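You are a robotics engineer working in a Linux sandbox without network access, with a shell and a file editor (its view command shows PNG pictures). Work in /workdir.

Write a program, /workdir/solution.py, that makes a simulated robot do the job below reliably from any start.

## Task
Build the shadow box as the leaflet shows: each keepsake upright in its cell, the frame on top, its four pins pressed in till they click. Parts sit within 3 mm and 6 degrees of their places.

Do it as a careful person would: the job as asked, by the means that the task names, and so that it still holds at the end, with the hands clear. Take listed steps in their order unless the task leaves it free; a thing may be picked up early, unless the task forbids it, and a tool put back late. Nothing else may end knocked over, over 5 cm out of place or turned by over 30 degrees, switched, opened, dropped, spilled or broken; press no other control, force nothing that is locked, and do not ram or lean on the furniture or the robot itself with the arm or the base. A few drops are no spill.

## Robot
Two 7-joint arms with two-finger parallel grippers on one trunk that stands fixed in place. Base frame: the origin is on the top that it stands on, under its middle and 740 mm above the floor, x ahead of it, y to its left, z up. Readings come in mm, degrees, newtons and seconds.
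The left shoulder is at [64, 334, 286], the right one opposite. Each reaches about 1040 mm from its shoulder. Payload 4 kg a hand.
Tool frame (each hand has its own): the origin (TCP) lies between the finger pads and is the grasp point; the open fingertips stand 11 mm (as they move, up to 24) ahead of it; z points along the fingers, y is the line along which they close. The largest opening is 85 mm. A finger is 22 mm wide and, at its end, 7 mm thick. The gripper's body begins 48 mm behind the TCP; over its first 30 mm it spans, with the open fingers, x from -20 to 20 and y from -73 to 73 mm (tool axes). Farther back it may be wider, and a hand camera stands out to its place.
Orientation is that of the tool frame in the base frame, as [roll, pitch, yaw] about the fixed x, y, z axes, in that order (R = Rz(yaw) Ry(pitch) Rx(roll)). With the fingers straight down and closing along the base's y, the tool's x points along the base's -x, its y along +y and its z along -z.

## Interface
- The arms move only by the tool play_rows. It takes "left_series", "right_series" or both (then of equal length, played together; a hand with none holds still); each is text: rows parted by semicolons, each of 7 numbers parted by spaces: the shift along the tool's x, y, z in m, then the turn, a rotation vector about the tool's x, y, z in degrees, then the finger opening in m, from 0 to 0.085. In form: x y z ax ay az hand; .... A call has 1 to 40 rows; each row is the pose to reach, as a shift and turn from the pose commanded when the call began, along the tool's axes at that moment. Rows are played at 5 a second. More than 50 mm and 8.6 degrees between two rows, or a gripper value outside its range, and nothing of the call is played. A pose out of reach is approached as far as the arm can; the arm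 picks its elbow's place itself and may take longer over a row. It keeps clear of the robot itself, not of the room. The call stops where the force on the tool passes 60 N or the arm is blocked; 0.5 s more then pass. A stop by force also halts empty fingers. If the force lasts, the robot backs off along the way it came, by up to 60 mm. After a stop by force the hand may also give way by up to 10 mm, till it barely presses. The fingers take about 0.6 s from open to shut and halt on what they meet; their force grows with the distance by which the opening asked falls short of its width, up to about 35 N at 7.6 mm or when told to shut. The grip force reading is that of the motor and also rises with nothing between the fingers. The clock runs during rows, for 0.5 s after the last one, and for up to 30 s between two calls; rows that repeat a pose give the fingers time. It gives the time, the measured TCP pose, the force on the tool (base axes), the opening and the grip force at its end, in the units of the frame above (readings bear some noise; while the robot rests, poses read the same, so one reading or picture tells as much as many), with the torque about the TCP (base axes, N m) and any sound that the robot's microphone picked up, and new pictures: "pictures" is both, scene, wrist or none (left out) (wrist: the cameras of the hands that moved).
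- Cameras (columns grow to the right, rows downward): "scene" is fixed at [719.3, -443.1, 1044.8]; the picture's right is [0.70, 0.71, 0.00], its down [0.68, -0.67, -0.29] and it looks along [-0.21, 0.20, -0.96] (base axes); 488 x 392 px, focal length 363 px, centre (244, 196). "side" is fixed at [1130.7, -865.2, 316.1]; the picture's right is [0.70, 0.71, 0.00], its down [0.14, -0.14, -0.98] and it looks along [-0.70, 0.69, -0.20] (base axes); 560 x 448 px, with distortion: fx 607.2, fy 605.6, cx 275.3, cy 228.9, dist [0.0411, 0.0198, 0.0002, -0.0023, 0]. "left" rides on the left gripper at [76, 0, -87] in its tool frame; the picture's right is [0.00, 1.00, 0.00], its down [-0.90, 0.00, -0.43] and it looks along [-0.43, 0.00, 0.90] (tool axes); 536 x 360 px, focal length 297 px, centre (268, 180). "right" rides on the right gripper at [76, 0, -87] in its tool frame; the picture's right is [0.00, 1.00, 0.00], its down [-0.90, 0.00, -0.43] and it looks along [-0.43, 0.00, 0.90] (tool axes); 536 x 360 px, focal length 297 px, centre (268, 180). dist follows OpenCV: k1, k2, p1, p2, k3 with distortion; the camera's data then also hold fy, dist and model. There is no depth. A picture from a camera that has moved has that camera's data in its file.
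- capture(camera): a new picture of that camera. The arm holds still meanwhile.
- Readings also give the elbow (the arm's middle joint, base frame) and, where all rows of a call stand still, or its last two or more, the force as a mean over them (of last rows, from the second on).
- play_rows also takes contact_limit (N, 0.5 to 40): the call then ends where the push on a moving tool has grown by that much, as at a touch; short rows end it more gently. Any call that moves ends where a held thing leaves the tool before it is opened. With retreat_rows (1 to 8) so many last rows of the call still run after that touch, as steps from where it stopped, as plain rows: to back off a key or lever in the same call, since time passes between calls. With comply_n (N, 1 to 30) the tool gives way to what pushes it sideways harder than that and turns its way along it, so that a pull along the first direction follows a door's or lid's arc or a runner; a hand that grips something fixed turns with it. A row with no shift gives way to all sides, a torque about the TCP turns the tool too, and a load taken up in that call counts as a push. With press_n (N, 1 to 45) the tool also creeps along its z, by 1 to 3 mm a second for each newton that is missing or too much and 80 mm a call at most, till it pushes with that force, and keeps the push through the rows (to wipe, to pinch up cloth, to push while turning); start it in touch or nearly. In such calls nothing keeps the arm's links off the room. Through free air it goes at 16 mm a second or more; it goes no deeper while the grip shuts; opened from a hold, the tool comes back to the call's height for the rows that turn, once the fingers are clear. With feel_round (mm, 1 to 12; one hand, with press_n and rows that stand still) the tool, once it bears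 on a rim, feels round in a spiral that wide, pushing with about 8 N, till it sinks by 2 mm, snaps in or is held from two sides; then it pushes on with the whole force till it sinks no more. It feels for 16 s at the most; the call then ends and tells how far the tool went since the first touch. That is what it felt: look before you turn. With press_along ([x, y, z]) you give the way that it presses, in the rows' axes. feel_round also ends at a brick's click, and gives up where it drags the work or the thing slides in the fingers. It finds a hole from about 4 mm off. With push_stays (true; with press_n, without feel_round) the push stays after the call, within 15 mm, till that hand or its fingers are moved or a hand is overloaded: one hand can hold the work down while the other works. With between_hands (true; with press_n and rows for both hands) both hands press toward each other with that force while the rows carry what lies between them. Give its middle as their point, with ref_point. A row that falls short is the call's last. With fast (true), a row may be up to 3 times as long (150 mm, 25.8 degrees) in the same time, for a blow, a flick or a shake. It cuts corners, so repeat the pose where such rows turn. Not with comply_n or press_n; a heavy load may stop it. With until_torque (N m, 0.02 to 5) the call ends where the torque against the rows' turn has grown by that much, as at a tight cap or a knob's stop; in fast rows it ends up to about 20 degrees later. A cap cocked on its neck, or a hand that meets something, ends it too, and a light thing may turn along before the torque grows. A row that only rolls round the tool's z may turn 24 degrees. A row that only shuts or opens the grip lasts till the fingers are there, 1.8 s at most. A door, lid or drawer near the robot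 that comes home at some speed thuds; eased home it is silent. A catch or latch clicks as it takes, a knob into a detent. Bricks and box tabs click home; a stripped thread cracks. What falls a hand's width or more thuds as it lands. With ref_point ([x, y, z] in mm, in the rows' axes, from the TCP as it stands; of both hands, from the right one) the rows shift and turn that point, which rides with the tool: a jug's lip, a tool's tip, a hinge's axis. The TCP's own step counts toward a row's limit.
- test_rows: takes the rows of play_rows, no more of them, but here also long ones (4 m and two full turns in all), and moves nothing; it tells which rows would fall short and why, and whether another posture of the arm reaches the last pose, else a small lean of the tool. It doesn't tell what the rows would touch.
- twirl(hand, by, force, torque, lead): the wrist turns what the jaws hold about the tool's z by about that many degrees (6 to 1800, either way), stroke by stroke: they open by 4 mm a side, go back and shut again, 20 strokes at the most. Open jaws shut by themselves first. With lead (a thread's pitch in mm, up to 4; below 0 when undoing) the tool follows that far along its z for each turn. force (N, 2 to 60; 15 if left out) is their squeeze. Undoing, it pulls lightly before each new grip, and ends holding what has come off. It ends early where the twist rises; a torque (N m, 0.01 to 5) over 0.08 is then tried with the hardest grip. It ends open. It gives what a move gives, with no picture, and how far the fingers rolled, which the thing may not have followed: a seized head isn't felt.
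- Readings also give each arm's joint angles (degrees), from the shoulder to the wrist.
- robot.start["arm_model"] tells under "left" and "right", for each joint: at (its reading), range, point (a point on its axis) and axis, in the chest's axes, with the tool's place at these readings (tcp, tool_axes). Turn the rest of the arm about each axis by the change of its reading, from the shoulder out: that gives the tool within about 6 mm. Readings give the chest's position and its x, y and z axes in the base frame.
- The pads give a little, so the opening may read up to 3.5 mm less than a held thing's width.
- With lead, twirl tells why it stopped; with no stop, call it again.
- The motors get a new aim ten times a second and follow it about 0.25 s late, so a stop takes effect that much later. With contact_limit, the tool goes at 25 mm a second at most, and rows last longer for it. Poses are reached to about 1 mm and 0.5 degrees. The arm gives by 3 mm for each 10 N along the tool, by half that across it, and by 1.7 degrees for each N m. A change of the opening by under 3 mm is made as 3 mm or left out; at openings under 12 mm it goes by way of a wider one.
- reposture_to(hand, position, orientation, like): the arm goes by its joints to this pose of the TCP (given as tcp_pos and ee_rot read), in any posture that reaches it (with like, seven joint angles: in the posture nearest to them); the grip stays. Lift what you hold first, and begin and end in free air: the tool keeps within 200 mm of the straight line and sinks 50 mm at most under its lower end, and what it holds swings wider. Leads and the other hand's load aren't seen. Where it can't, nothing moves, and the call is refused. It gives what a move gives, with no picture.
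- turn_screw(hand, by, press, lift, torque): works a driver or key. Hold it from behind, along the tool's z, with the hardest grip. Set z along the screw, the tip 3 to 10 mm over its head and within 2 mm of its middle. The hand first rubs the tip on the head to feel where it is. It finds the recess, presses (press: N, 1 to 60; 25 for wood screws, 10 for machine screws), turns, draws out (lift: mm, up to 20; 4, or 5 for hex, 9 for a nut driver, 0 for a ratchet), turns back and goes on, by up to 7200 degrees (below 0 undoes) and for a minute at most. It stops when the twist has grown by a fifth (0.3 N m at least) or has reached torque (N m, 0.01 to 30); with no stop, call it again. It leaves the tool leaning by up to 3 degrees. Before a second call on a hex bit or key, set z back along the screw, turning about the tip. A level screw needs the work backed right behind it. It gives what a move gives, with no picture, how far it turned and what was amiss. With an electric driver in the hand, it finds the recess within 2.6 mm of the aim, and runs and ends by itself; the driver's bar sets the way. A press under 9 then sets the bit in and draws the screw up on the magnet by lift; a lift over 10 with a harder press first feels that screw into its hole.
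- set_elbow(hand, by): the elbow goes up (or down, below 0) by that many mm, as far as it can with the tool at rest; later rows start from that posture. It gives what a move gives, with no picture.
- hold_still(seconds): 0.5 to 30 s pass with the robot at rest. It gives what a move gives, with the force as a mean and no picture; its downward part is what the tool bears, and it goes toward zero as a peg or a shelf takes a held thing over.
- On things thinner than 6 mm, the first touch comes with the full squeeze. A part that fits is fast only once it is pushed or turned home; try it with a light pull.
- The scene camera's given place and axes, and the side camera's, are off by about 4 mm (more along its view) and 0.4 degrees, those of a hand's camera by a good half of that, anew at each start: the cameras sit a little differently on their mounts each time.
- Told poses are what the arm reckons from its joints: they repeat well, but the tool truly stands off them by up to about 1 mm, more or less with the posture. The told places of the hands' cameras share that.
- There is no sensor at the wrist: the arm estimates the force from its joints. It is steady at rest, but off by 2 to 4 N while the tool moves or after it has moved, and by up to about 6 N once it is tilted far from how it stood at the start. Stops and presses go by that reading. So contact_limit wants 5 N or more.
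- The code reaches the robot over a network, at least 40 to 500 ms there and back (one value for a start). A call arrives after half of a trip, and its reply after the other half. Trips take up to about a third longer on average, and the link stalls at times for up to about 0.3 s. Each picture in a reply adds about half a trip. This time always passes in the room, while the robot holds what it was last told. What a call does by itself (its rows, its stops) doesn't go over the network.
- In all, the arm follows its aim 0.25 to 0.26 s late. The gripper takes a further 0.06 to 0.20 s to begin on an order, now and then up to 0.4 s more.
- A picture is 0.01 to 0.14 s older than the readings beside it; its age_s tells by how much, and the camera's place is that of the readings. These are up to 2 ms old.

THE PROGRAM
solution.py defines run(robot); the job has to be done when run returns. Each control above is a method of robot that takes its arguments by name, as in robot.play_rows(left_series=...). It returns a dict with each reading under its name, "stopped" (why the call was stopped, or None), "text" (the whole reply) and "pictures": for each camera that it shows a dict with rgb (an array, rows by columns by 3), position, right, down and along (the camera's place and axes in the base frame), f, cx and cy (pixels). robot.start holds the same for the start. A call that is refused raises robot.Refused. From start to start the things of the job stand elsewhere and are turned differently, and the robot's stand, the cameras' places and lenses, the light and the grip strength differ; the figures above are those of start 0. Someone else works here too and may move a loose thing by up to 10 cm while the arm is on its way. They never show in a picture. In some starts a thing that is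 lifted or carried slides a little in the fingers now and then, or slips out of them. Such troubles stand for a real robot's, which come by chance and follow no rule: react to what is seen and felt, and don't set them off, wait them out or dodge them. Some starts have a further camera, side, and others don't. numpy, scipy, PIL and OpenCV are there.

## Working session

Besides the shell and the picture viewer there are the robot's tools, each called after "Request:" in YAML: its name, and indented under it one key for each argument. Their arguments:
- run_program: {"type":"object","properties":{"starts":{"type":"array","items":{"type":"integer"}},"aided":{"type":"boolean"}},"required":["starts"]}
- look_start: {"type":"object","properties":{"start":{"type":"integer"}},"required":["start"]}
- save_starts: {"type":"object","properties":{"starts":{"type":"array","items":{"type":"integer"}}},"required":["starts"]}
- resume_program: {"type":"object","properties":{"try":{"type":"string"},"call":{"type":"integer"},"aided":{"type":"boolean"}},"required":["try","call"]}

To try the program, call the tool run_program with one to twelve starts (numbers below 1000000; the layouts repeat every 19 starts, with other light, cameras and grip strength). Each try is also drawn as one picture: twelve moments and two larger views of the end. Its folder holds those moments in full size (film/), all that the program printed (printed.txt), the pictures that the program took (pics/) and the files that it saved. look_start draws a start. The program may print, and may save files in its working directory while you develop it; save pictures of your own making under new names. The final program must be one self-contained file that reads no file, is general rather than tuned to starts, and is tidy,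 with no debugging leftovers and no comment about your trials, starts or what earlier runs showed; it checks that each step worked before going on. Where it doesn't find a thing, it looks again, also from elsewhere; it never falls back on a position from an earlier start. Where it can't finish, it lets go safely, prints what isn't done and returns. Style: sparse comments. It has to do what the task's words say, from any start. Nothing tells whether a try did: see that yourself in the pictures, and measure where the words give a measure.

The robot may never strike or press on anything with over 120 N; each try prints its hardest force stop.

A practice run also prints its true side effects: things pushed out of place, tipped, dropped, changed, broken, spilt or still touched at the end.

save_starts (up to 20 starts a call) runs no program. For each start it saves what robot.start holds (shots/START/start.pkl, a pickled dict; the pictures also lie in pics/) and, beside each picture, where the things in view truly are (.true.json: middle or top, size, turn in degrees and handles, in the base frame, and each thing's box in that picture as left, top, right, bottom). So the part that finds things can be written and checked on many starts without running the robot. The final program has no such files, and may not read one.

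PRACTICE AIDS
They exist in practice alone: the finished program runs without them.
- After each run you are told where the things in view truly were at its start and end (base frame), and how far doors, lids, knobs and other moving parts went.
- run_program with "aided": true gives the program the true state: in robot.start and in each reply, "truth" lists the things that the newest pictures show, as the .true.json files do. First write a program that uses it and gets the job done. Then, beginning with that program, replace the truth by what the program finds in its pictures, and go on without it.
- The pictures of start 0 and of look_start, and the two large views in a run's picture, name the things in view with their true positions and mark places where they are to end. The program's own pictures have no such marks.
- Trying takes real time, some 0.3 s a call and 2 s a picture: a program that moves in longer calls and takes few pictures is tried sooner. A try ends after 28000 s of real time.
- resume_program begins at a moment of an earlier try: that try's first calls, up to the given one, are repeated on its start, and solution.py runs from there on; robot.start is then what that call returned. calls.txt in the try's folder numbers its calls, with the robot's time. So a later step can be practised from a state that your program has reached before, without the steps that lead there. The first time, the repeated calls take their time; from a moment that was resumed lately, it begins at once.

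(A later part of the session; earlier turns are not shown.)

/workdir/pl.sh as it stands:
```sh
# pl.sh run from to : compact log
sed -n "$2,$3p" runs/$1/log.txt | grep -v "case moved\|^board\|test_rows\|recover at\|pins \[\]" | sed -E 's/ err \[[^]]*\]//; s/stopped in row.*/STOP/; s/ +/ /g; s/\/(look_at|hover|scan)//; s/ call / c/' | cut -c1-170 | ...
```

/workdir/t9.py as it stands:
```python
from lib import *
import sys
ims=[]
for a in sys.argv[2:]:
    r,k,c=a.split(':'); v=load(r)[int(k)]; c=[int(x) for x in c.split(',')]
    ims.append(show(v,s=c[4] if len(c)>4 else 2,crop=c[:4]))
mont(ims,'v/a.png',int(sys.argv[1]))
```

View /workdir/v/a.png

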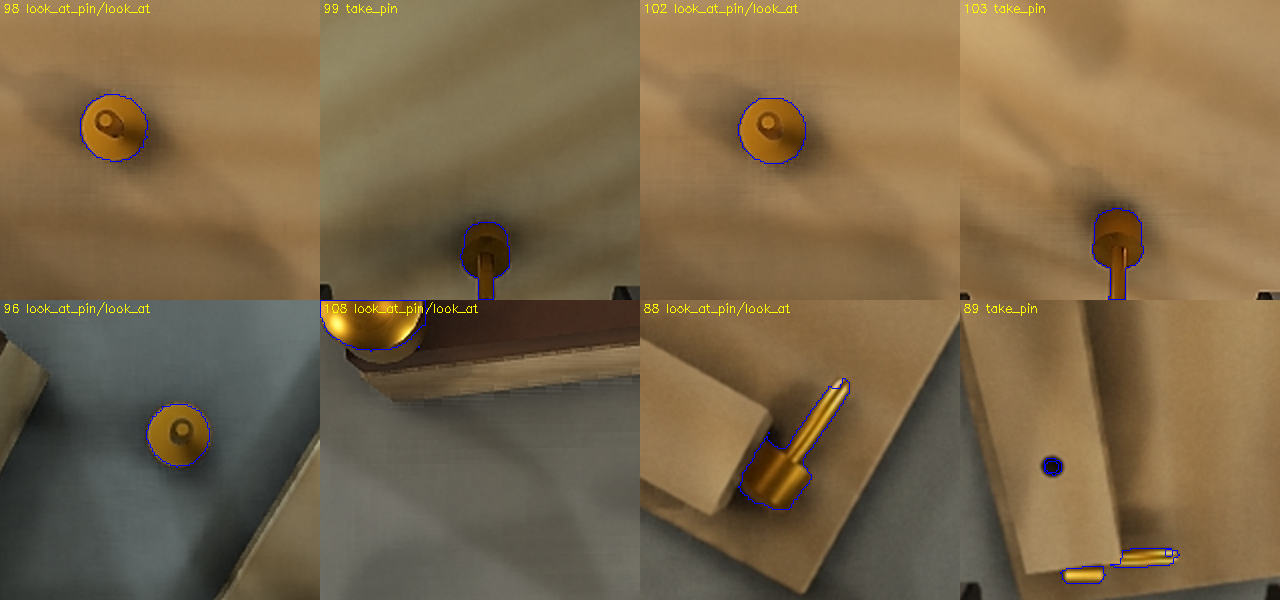

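```bash
cd /workdir && ./pl.sh 043_start12 462 505 | cut -c1-130; echo =====; ./pl.sh 043_start14 165 190;  ./pl.sh 043_start14 226 315
```

```text
 peck 1.2 at [ 611.2 -117.7 78.8] F [ 2.7 -3.1 -0.7] w 12.80 STOP
 #113 insert_pin r c608 in hand [-0.25 -0.07 -0.13 -0.14 -0.04 -0. ] 1.00 42.00 12.80
 hole [ 0.18 -0.11] 1.00 5.00
 #114 regain_case r c610 #115 regain_case r c612 #116 insert_pin r c614 in hand [-0.18 0.05 -0.16 -0.03 -0.28 -0. ] 1.00 43.00 12.
 hole [-0.25 0.18] 1.00 8.00
 peck -0.8 at [ 610.4 -111.7 79.1] F [ 3.7 -3.1 1.2] w 12.80 STOP
 peck 0.5 at [ 610.5 -113.2 79.3] F [ 4.4 -4.4 1.3] w 12.80 STOP
 peck 1.3 at [ 609.9 -111.1 78.7] F [ 4.8 -3.6 -0.4] w 12.80 STOP
 peck 0.7 at [ 610.7 -115.2 79.3] F [ 3.9 -2.9 -1.3] w 12.80 STOP
 peck 0.3 at [ 608.5 -113.9 79.7] F [ 3.2 -4.5 -1.3] w 12.80 STOP
 peck 0.7 at [ 612.7 -112.7 79.3] F [ 2.9 -2.9 0.6] w 12.80 STOP
 peck 1.1 at [ 609.7 -109.1 78.9] F [ 3.9 -0.5 0.2] w 12.80 STOP
 peck 0.9 at [ 611.2 -118.1 79.1] F [ 3.9 -2.4 -0.1] w 12.80 STOP
 #117 insert_pin r c640 in hand [-0.18 0.01 -0.15 0.03 -0.4 -0. ] 1.00 43.00 12.80
 hole [0.12 0.03] 1.00 6.00
 #118 regain_case r c642 #119 regain_case r c644 #120 insert_pin r c646 in hand [-0.13 -0.09 -0.18 0.16 -0.12 0. ] 1.00 42.00 12.8
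 hole [-0.09 0.21] 1.00 3.00
 peck -1.0 at [ 610.7 -112.5 79.5] F [ 2.7 -3.2 0.8] w 12.80 STOP
 peck 0.1 at [ 610.8 -114.3 80.1] F [ 1.4 -3.3 -2. ] w 12.80 STOP
 peck 1.0 at [ 610.7 -112.9 79.8] F [ 3.4 -2.6 1.9] w 12.80 STOP
 peck 0.8 at [ 611.4 -117.4 80. ] F [ 3.1 -2.5 0. ] w 12.80 STOP
 peck 0.6 at [ 608.8 -115.5 80.2] F [ 3. -2.2 2.4] w 12.80 STOP
 peck 0.9 at [ 613. -114.4 79.9] F [ 2.6 -2.4 0.8] w 12.80 STOP
 peck 0.7 at [ 610. -111.4 80.1] F [ 2.8 -3.1 2.1] w 12.80 STOP
 peck 0.5 at [ 612.3 -120.2 80.3] F [ 3.8 -4.1 1.6] w 12.80 STOP
SETBACK a pin it does not go into its hole
STEP a pin 1585.80
 #121 pin_views r c677
=====
 #46 inspect l c223 rests [ 0. -0. 0. -0. -0. 0.] 0.95
 cp 11 c223
STEP the compass 453.60
 located [ 226. -131.7 8. -48.8 0.8] 0.62
 plan left 4.01 1.00 26
 #47 see_tile l c226 seen [ 225.4 -131.9 10.2 -49.2 0.4] 0.80 0.80 1.00
 gripped at [ 231.4 -126.9 38.9] F [2. 0.6 1.4] w 25.70 
 #48 set_tile l c232 in hand [ 1.55 11.28 0.5 3.75 7.79 2.75] 0.77 35.52 25.70
 entered at [ 499.4 -282.5 72.1] F [1.8 1.4 1.2] w 25.70 ['left hand out of reach, approached as far as the arm can: row 5 (row 5: joint 4 at its end']
 down 22, short by 12.2 at [ 502.5 -284.6 64.1] F [1.5 2.5 0.9] w 25.70 STOP
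 by the joints left [ 65.3 55.4 -9. 48.5 39.7 80.1 105.9]
SETBACK the compass the left hand did not get where it was sent
STEP the compass 506.50
 #49 look_at_case r c250 located [ 458.7 -170. 37.9 -179. 0.5] 0.31
 plan right 1.52 0.00 26
 #50 see_tile r c253 seen [ 455.4 -162.8 39.7 91.4 6.7] 0.21 0.22 0.93
SETBACK the compass it is no longer where it was
STEP the bottle 612.50
 reposture right [ -95.6 12.7 -143.1 114.5 25. 64. -56.1]
 #59 look_at_case r c302 located [ 334.6 -202.5 8.9 -92.8 0.2] 0.30
 plan right 0.32 0.25 18
 #60 see_tile r c305 seen [ 331.3 -207.1 4.4 -99.7 28. ] 0.39 0.65 0.60
 plan right 9.74 0.25 18
 #61 see_tile r c308 seen [ 335. -200.6 -6.9 86.3 9.2] 0.39 0.60 0.65
 plan right 16.15 1.00 39
 #62 see_tile r c312 seen [ 327.3 -198.5 -6.1 88. 7.8] 0.24 0.46 0.52
SETBACK the bottle it is no longer where it was
STEP the bottle 657.40
 #63 look_at_case r c316 located [ 334.9 -202.3 8.9 -93.1 0.2] 0.28
 plan right 2.32 0.25 18
 #64 see_tile r c322 seen [ 331.7 -207.3 4.4 -100.1 28.4] 0.43 0.66 0.65
 plan right 9.89 0.25 18
 #65 see_tile r c325 seen [ 335.2 -200.8 -7.1 86.4 9.1] 0.39 0.60 0.65
 plan right 17.41 1.00 39
 #66 see_tile r c332 seen [ 325.8 -218.7 -3.7 87.8 3.3] 0.20 0.40 0.49
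SETBACK the bottle it is no longer where it was
STEP the bottle 688.50
 #67 look_at_case r c336 located [ 335.2 -202.7 8.9 -92.8 0.1] 0.30
 plan right 0.32 0.25 18
 #68 see_tile r c339 seen [ 330.8 -207.5 3.4 -99.8 28.4] 0.39 0.68 0.58
 plan right 10.83 0.25 18
 #69 see_tile r c342 seen [ 336.2 -200.1 -11.8 86.4 4.6] 0.38 0.61 0.62
 plan right 21.30 0.25 18
 #70 see_tile r c348 seen [ 323.3 -207.5 -10.2 -92.9 0.9] 0.38 0.60 0.63
 plan right 17.22 0.25 18
 #71 see_tile r c351 seen [ 326.7 -204.9 -8.6 -92.6 0.9] 0.30 0.58 0.52
 in the way at [ 328.1 -204.9 36.8] F [ 0.3 -0.3 2.7] w 24.00 STOP
SETBACK the bottle something is in the way of the fingers
STEP the bottle 723.50
 #72 look_at_case r c357 located [ 335.3 -202.5 8.9 -92.4 0.1] 0.28
 plan right 0.32 0.25 18
 #73 see_tile r c360 seen [ 331.5 -207.7 3.2 -99.3 29.1] 0.37 0.66 0.56
 plan right 11.14 0.25 18
 #74 see_tile r c363 seen [ 335.7 -200.6 -8.2 86.3 9.8] 0.36 0.55 0.65
 plan right 18.54 0.25 18
 #75 see_tile r c369 seen [ 325.8 -208.3 -10.6 -92.9 2.5] 0.37 0.60 0.62
 plan left 18.51 1.00 39
 #76 see_tile l c375 seen [ 326.8 -193.6 -5.7 88.3 8.6] 0.26 0.45 0.57
 plan left 14.77 0.25 18
 #77 see_tile l c378 seen [ 330.4 -209. -9.3 -93.3 5.5] 0.35 0.62 0.56
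SETBACK the bottle its place cannot be made out
STEP the bottle 768.50
```

```bash
cd /workdir && ./pl.sh 043_start12 425 452 | cut -c1-130; rm -f v/a.png; python3 t9.py 4 043_start12:109:188,130,348,290 043_start12:116:188,130,348,290 043_start12:120:188,130,348,290 043_start14:48:188,130,348,290 043_start4:38:188,130,348,290 043_start4:39:188,130,348,290 043_start4:40:188,130,348,290  043_start4:41:188,130,348,290; ./pl.sh 043_start4 120 152
```

```text
 peck 6.3 at [ 430.8 -117.6 71.7] F [ 4.4 -1.9 -0.4] w 12.80 
 in 10.0 at [ 431.5 -117. 68. ] F [ 3.5 -3. 4.8] w 12.80 
 #104 press_pin r c546 pressed -1.0 at [421.3 -99.3 82.7] F [-3. -3.3 15.4] w 0.00 ['heard: snap']
 cp 1 c549
STEP a pin 1314.00
 plan right 6.26 0.00 13
 #105 look_at_pin r c552 close []
 #106 pin_views r c555pins [(False, 446.0, 95.0, 6.0, 144, 0.42)]
 plan right 6.58 0.00 13
 #107 look_at_pin r c558 close []
 #108 pin_views r c561 #109 pin_views l c567pins [(False, 138.0, 55.0, 6.0, -111, 0.59)]
 plan right 4.01 0.00 13
 #110 look_at_pin r c573 close [(False, 136.4, 56.0, 6.5, -111, 0.86)]
 plan right 4.01 0.00 13
 #111 take_pin r c576 two views [-0.37 -0.07 0.04 1.16 1.16 0. ] 0.81
 gripped at [139.9 67.5 26.1] F [-0.8 -0.5 1. ] w 12.80 
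 #112 insert_pin r c582
 #34 see_tile r c162 seen [ 502.1 -96.1 1.6 -178.4 0.3] 0.86 0.86 1.00
 gripped at [502.6 -99.4 32.1] F [-1.2 1.4 0.7] w 26.00 ['heard: crack']
 #35 set_tile r c168 in hand [ 0.27 -2.98 -6.67 -7.57 2.85 -1.03] 0.91 32.88 26.00
 entered at [ 492.7 -228.6 66.8] F [2.8 1.2 0.6] w 26.00 
 down 5, short by 13.2 at [ 492.4 -228.4 64.8] F [ 0.7 -0.4 0. ] w 26.00 STOP
 #36 set_tile r c174 in hand [-0.25 0.83 1.66 4.67 0.14 1.5 ] 0.87 33.00 26.00
 entered at [ 492.6 -226.6 64.4] F [-0.5 1. 3.9] w 26.00 
 down 6, short by 6.8 at [ 492.6 -226.9 57.9] F [-1.5 0.9 0.5] w 26.40 STOP
 #37 set_tile r c180 in hand [-0.51 0.02 5.62 9.97 1.61 1.44] 0.78 28.00 26.40
 entered at [ 492.8 -220.7 60.6] F [0.7 0.4 7.5] w 26.00 
 #38 set_tile r c185 in hand [-0.73 0.18 0.59 2.81 0.71 -2.3 ] 0.84 30.37 26.00
 #39 set_tile r c187 in hand [-0.34 0.65 0.13 1.98 1.34 -0.92] 0.86 32.00 26.00
 entered at [ 496.9 -215.6 60. ] F [-0.7 0.9 10.8] w 26.00 
 #40 set_tile r c192 in hand [-0.42 0.5 0.29 3.32 1.75 -1.53] 0.86 32.00 26.00
 #41 set_tile r c194 in hand [-0. 0.01 -0.16 0.47 0.1 -0.23] 0.86 32.00 26.00
 entered at [ 499.9 -209.3 60.2] F [-0.9 -0.3 11.4] w 26.00 
SETBACK the star it does not go into its cell
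```

View /workdir/v/a.png

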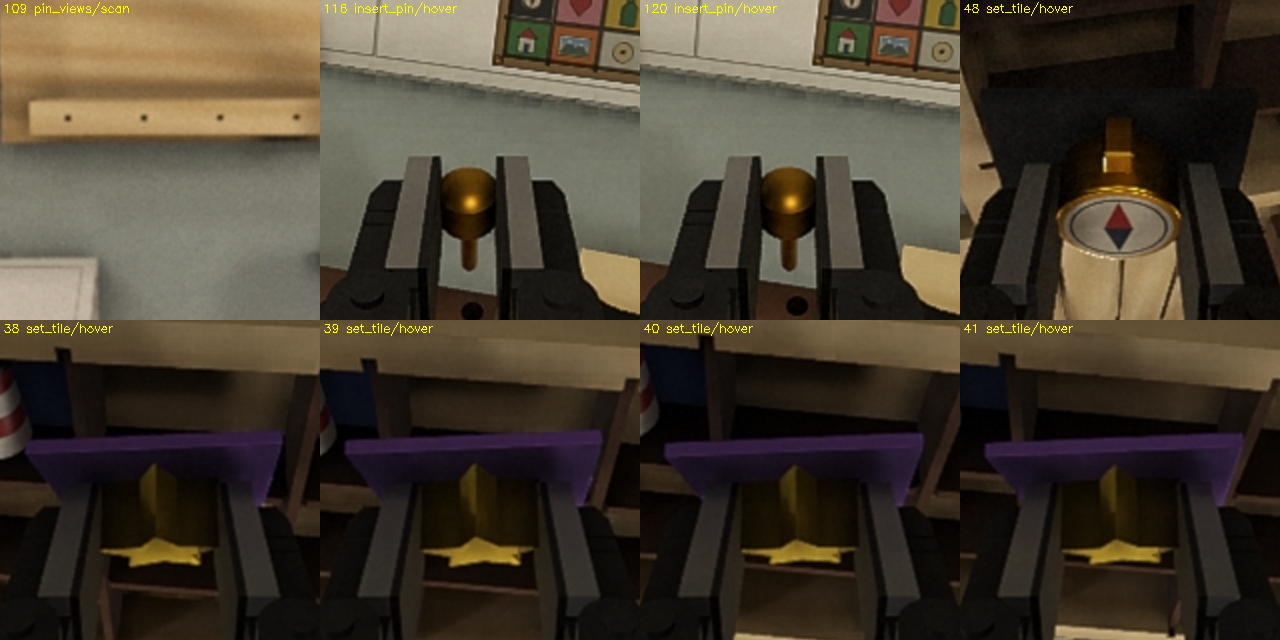

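```bash
cd /workdir && wc -l src/* && cat src/a_geometry.py src/b_arm.py
```

```text
  122 src/a_geometry.py
  208 src/b_arm.py
  263 src/c_vision.py
  381 src/d_parts.py
  271 src/e_bench.py
  471 src/f_job.py
 1716 total
"""Builds the shadow box: dividers, nine keepsake tiles, the glazed frame and its four pins.

Lengths are in mm, angles in degrees, poses are 4x4 matrices in the robot's base frame.
"""
import re
from collections import namedtuple
from functools import partial
from itertools import chain, product

import cv2
import numpy as np
from numpy.linalg import inv, norm
from scipy.ndimage import label, maximum_position
from scipy.spatial.transform import Rotation


class Setback(Exception):
    """Something went wrong that another try may mend."""


# ---------------------------------------------------------------- geometry

def pose(position=(0, 0, 0), axes=np.eye(3)):
    T = np.eye(4)
    T[:3, :3], T[:3, 3] = axes, position
    return T


def shift(x=0., y=0., z=0.):
    return pose((x, y, z))


def turn(x=0., y=0., z=0.):
    return pose(axes=Rotation.from_rotvec([x, y, z], degrees=True).as_matrix())


def step(v):
    return shift(*v[:3]) @ turn(*v[3:6])


def between(A, B):
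    """Shift and rotation vector that lead from pose A to pose B, in A's axes."""
    D = inv(A) @ B
    return np.r_[D[:3, 3], Rotation.from_matrix(D[:3, :3]).as_rotvec(degrees=True)]


def apply(T, points):
    return np.asarray(points, float) @ T[:3, :3].T + T[:3, 3]


def raised(T, by):
    return shift(z=by) @ T


def at_height(T, z):
    return raised(T, z - T[2, 3])


def flat(x, y, z, yaw):
    return shift(x, y, z) @ turn(z=yaw)


def yaw_of(T):
    return np.degrees(np.arctan2(T[1, 0] - T[0, 1], T[0, 0] + T[1, 1]))


def tilt_of(T):
    return np.degrees(np.arccos(np.clip(T[2, 2], -1, 1)))


def levelled(T, z):
    return flat(T[0, 3], T[1, 3], z, yaw_of(T))


def apart(A, B):
    return norm(A[:2, 3] - B[:2, 3])


def wrap(angle, period=360.):
    return (angle + period / 2) % period - period / 2


def unit(v):
    return v / np.maximum(norm(v, axis=-1, keepdims=True), 1e-9)


def rectangle(width, height, x=0., y=0.):
    return np.array([[-1, -1], [1, -1], [1, 1], [-1, 1]]) * [width / 2, height / 2] + [x, y]


def disc(radius, x=0., y=0., sides=16):
    a = np.arange(sides) * 2 * np.pi / sides
    return np.c_[x + radius * np.cos(a), y + radius * np.sin(a)]


def lifted(polygon, z):
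    return np.c_[polygon, np.full(len(polygon), z)]


def prism(polygon, low, high):
    return np.vstack([lifted(polygon, low), lifted(polygon, high)])


DOWN = np.diag([-1., 1., -1., 1.])


def pointing(yaw, lean=0.):
    """Fingers down, camera toward yaw + 180; a positive lean swings the fingers to the camera's side."""
    return turn(z=yaw) @ DOWN @ turn(y=lean)


def fingertip(opening):
    """How far the fingertips stand ahead of the TCP."""
    return 24.3 - 57.15 * (1 - np.sqrt(1 - ((opening - 12) / 114.3) ** 2))


def finger_corners(opening):
    """Points up the outer corners of both fingers, in the tool frame."""
    profile = ([(8, 7.5, 0)] + [(11, 7.5, up) for up in range(3, 38, 2)]
               + [(7, 13, up) for up in np.arange(6.5, 38, 2)] + [(15, 33, 42), (20, 33, 70)])
    return np.array([(a * x, b * (opening / 2 + y), fingertip(opening) - up)
                     for (x, y, up), a, b in product(profile, (1, -1), (1, -1))])


# ---------------------------------------------------------------- arms

WRIST = 309.5
HAND = np.array([[70, 0, -100, 34], [0, 0, -80, 40], [0, 0, -140, 45], [0, 0, -220, 46], [0, 0, -WRIST, 56]])
GUARD = np.vstack([HAND, [[0, 30, -40, 45], [0, -30, -40, 45], [0, 0, -100, 55], [0, 0, -220, 55]]])
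PARKED = {"left": shift(330, 300, 380) @ pointing(180), "right": shift(230, -680, 350) @ pointing(110)}
READY = {"left": shift(330, -80, 330) @ pointing(120), "right": shift(330, -180, 330) @ pointing(180, 20)}
ALOFT = 190.


class Chain:
    """Kinematics of one arm, from the model that the robot gives at the start."""

    def __init__(self, start, side):
        model = start["arm_model"][side]
        chest = pose(start["chest position"], np.array(start["chest axes"]).T)
        self.zero = np.array(model["at"])
        self.low, self.high = np.array(model["range"]).T
        self.points = apply(chest, model["point"])
        self.axes = unit(np.array(model["axis"]) @ chest[:3, :3].T)
        self.tool = chest @ pose(model["tcp"], np.array(model["tool_axes"]).T)

    def forward(self, q):
        turns = Rotation.from_rotvec(self.axes * np.radians(q - self.zero)[:, None]).as_matrix()
        T, points, axes = np.eye(4), [], []
        for point, axis, R in zip(self.points, self.axes, turns):
            points.append(apply(T, point))
            axes.append(T[:3, :3] @ axis)
            T = T @ pose(point - R @ point, R)
        return T @ self.tool, np.array(points), np.array(axes)

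    def bearing(self, T):
        wrist = apply(T, (0, 0, -WRIST)) - self.points[0]
        return np.degrees(np.arctan2(wrist[1], wrist[0]))

    def inverse(self, T, swivel=0.):
        """Joint angles with the elbow up and the third joint at swivel, or None."""
        if not 240 < norm(apply(T, (0, 0, -WRIST)) - self.points[1]) < 734:
            return None
        q = np.array([self.bearing(T) * self.axes[0, 2], 30, swivel, 90, 0, 60, 0])
        q[6] = between(self.forward(q)[0], T)[5]
        free = [0, 1, 3, 4, 5, 6]
        for _ in range(40):
            here, points, axes = self.forward(q)
            error = np.r_[(T - here)[:3, 3] / 300, Rotation.from_matrix((T @ inv(here))[:3, :3]).as_rotvec()]
            if np.abs(error).max() < 2e-3:
                return wrap(q)
            J = np.c_[np.cross(axes, here[:3, 3] - points) / 300, axes].T[:, free]
            d = np.linalg.solve(J.T @ J + 1e-4 * np.eye(6), J.T @ error)
            q[free] += np.degrees(d) * min(1, 0.5 / np.abs(d).max())
        return None

    def strain(self, T):
        """0 for an easy pose, more near a joint's end or a singular wrist, inf out of reach."""
        q = self.inverse(T)
        if q is None or not (14 < q[3] < 141 and 2 < q[5] < 112 and abs(q[4]) < 110 and abs(q[6]) < 168):
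            return np.inf
        return (max(0, q[3] - 130) + max(0, 35 - q[3]) / 2 + max(0, 20 - q[5])
                + max(0, abs(q[6]) - 150) / 2 + max(0, abs(q[4]) - 45) / 5) / 10


class Arm:
    def __init__(self, robot, side):
        self.robot, self.side = robot, side
        self.chain = Chain(robot.start, side)
        self.read(robot.start)
        self.aim = self.at
        self.opening, self.bulky = min(85., self.width), False
        self.mount = inv(self.at) @ camera_pose(robot.start["pictures"][side])
        self.correction = np.eye(4)
        self.gain = np.ones(3, np.float32)

    def read(self, reply):
        side = self.side
        self.reply = reply
        axes = Rotation.from_euler("xyz", reply[side + "_ee_rot"], degrees=True).as_matrix()
        self.at = pose(reply[side + "_tcp_pos"], axes)
        self.width = reply[side + "_grip_width"]
        self.force = np.array(reply[side + "_force"])
        self.moment = np.array(reply[side + "_moment"])
        self.q = np.array(reply[side + "_joint angles"])

    def rows(self, way):
        return {self.side + "_series": "; ".join(
            " ".join(f"{v:.6f}" for v in [*between(self.aim, T) / [1e3, 1e3, 1e3, 1, 1, 1], opening / 1e3])
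            for T, opening in way)}

    def play(self, poses, opening=None, **options):
        """One row for each pose. True if the last one was reached."""
        self.opening = self.opening if opening is None else float(np.clip(opening, 0, 85))
        for first in range(0, len(poses), 40):
            part = poses[first:first + 40]
            self.read(self.robot.play_rows(**self.rows([(T, self.opening) for T in part]), **options))
            stopped = self.reply["stopped"] or ""
            if "on the row's line" in stopped:
                row = int(re.search(r"row (\d+)", stopped).group(1))
                A, B = ([self.aim] + part)[row - 1:row + 1]
                way = between(A, B)
                self.aim = A @ step(way * (between(A, self.at)[:3] @ way[:3]) / max(way[:3] @ way[:3], 1e-3))
            elif stopped or "out of reach" in self.reply["text"]:
                self.aim = self.at
            else:
                self.aim = part[-1]
                continue
            if "left the tool" in stopped:
                raise Setback("it slipped out of the fingers")
            return False
        return True

    def bumped(self):
        stopped = self.reply["stopped"]
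        return bool(stopped) and "robot's body" not in stopped

    def line(self, goal, start=None, stride=30., swing=7.):
        start = self.aim if start is None else start
        d = between(start, goal)
        n = max(1, int(np.ceil(max(norm(d[:3]) / stride, norm(d[3:]) / swing))))
        return [start @ step(d * k / n) for k in range(1, n + 1)]

    def move(self, goal, opening=None, stride=30., **options):
        return self.play(self.line(goal, stride=stride), opening, **options)

    def through(self, goals, stride, swing, **options):
        way = []
        for goal in goals:
            way += self.line(goal, way[-1] if way else None, stride, swing)
        return self.play(way, **options)

    def grip(self, opening):
        self.play([self.aim] * 3, opening)
        return self.width

    def route(self, goal, height, start=None, q=None):
        """Up, across and down, turning the way that keeps the last joint in its range.

        A bulky load is kept level; otherwise the wrist takes the shortest way.
        """
        start, q = (self.aim, self.q) if start is None else (start, q)
        A, B = (at_height(T, max(height, T[2, 3])) for T in (start, goal))
        target = self.chain.inverse(goal)
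        yaws = [yaw_of(T @ DOWN) for T in (A, B)]
        leans = [between(pointing(yaw), T) if self.bulky else between(np.eye(4), T @ inv(pointing(yaw)))
                 for T, yaw in zip((A, B), yaws)]
        spin = wrap(yaws[1] - yaws[0])
        if target is not None:
            sense = self.chain.axes[0, 2]
            expected = sense * (target[[0, 4, 6]].sum() - q[[0, 4, 6]].sum() + 0.7 * q[2])
            spin += 360 * round((expected - spin) / 360)
        n = int(np.ceil(max(1, norm((B - A)[:3, 3]) / 38, (abs(spin) + norm((leans[1] - leans[0])[3:])) / 8)))
        across = []
        for t in np.arange(1, n + 1) / n:
            lean, upright = turn(*(leans[0] * (1 - t) + leans[1] * t)[3:]), pointing(yaws[0] + spin * t)
            across.append(shift(*(A * (1 - t) + B * t)[:3, 3]) @ (upright @ lean if self.bulky else lean @ upright))
        up = self.line(A, start) if A[2, 3] > start[2, 3] + 1 else []
        return up + across + (self.line(goal, B) if B[2, 3] > goal[2, 3] + 1 else [])

    def rise(self, z, stride=30.):
        """Straight up or, where that is out of reach, slanting homeward."""
        if self.aim[2, 3] < z - 1 and not self.move(at_height(self.aim, z), stride=stride) and not self.bumped():
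            home = (READY[self.side] - self.aim)[:3, 3]
            self.move(shift(*(home * (z - self.aim[2, 3]) / home[2])) @ self.aim, stride=stride)
        return self.aim[2, 3] > z - 3

    def travel(self, goal, height=0., opening=None, exactly=True):
        """By rows where they get there, else by the joints, high over the bench."""
        def arrives(way):
            return self.play(way, opening) or not (exactly or self.bumped() or norm(between(self.aim, goal)) > 20)

        there = arrives(self.route(goal, height))
        if not there and not self.bumped() and self.rise(ALOFT):
            log('  by the joints', self.side, self.q)
            high = at_height(goal, max(goal[2, 3], ALOFT))
            vias = (shift(*(t * (READY[self.side] - high)[:3, 3])) @ high for t in (0, 0.3, 0.6, 1))
            self.reposture(next((T for T in vias if self.chain.strain(T) < np.inf), READY[self.side]))
            there = arrives(self.route(goal, max(height, goal[2, 3] + 20)))
        if not there:
            raise Setback(self.reply["stopped"] or f"the {self.side} hand did not get where it was sent")
        self.aim = self.aim @ step(0.25 * between(self.aim, self.at))

    def detour(self, goals, height, opening):
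        """Asks the robot about the way to these poses: 0 if it is free, 2 if it takes another posture, else inf."""
        way, start, q = [], self.aim, self.q
        for goal in goals:
            way += self.route(goal, height, start, q)[-2::-4][::-1] + [goal]
            start, q = goal, self.chain.inverse(goal)
        text = self.robot.test_rows(**self.rows([(T, opening) for T in way[:40]]))["text"]
        log('  test_rows', text[:200]) if "every row is in reach" not in text else None
        if "every row is in reach" in text:
            return 0
        return 2 if "another posture" in text and "would meet" not in text else np.inf

    def reposture(self, goal):
        q = self.chain.inverse(goal)
        angles = Rotation.from_matrix(goal[:3, :3]).as_euler("xyz", degrees=True)
        self.read(self.robot.reposture_to(hand=self.side, position=goal[:3, 3].tolist(),
                                          orientation=angles.tolist(), like=q.tolist()))
        self.aim = self.at if self.reply["stopped"] else goal

    def look(self):
        picture = self.robot.capture(camera=self.side)["pictures"][self.side]
        return View(picture, self)

    def camera_on(self, point, distance, axes, row=130):
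        """Tool pose with these axes that shows the point in the given row of the picture."""
        seen = apply(self.mount, unit(np.array([0, (row - 180) / 297, 1])) * distance)
        return shift(*(np.asarray(point) - apply(axes, seen))) @ axes
```

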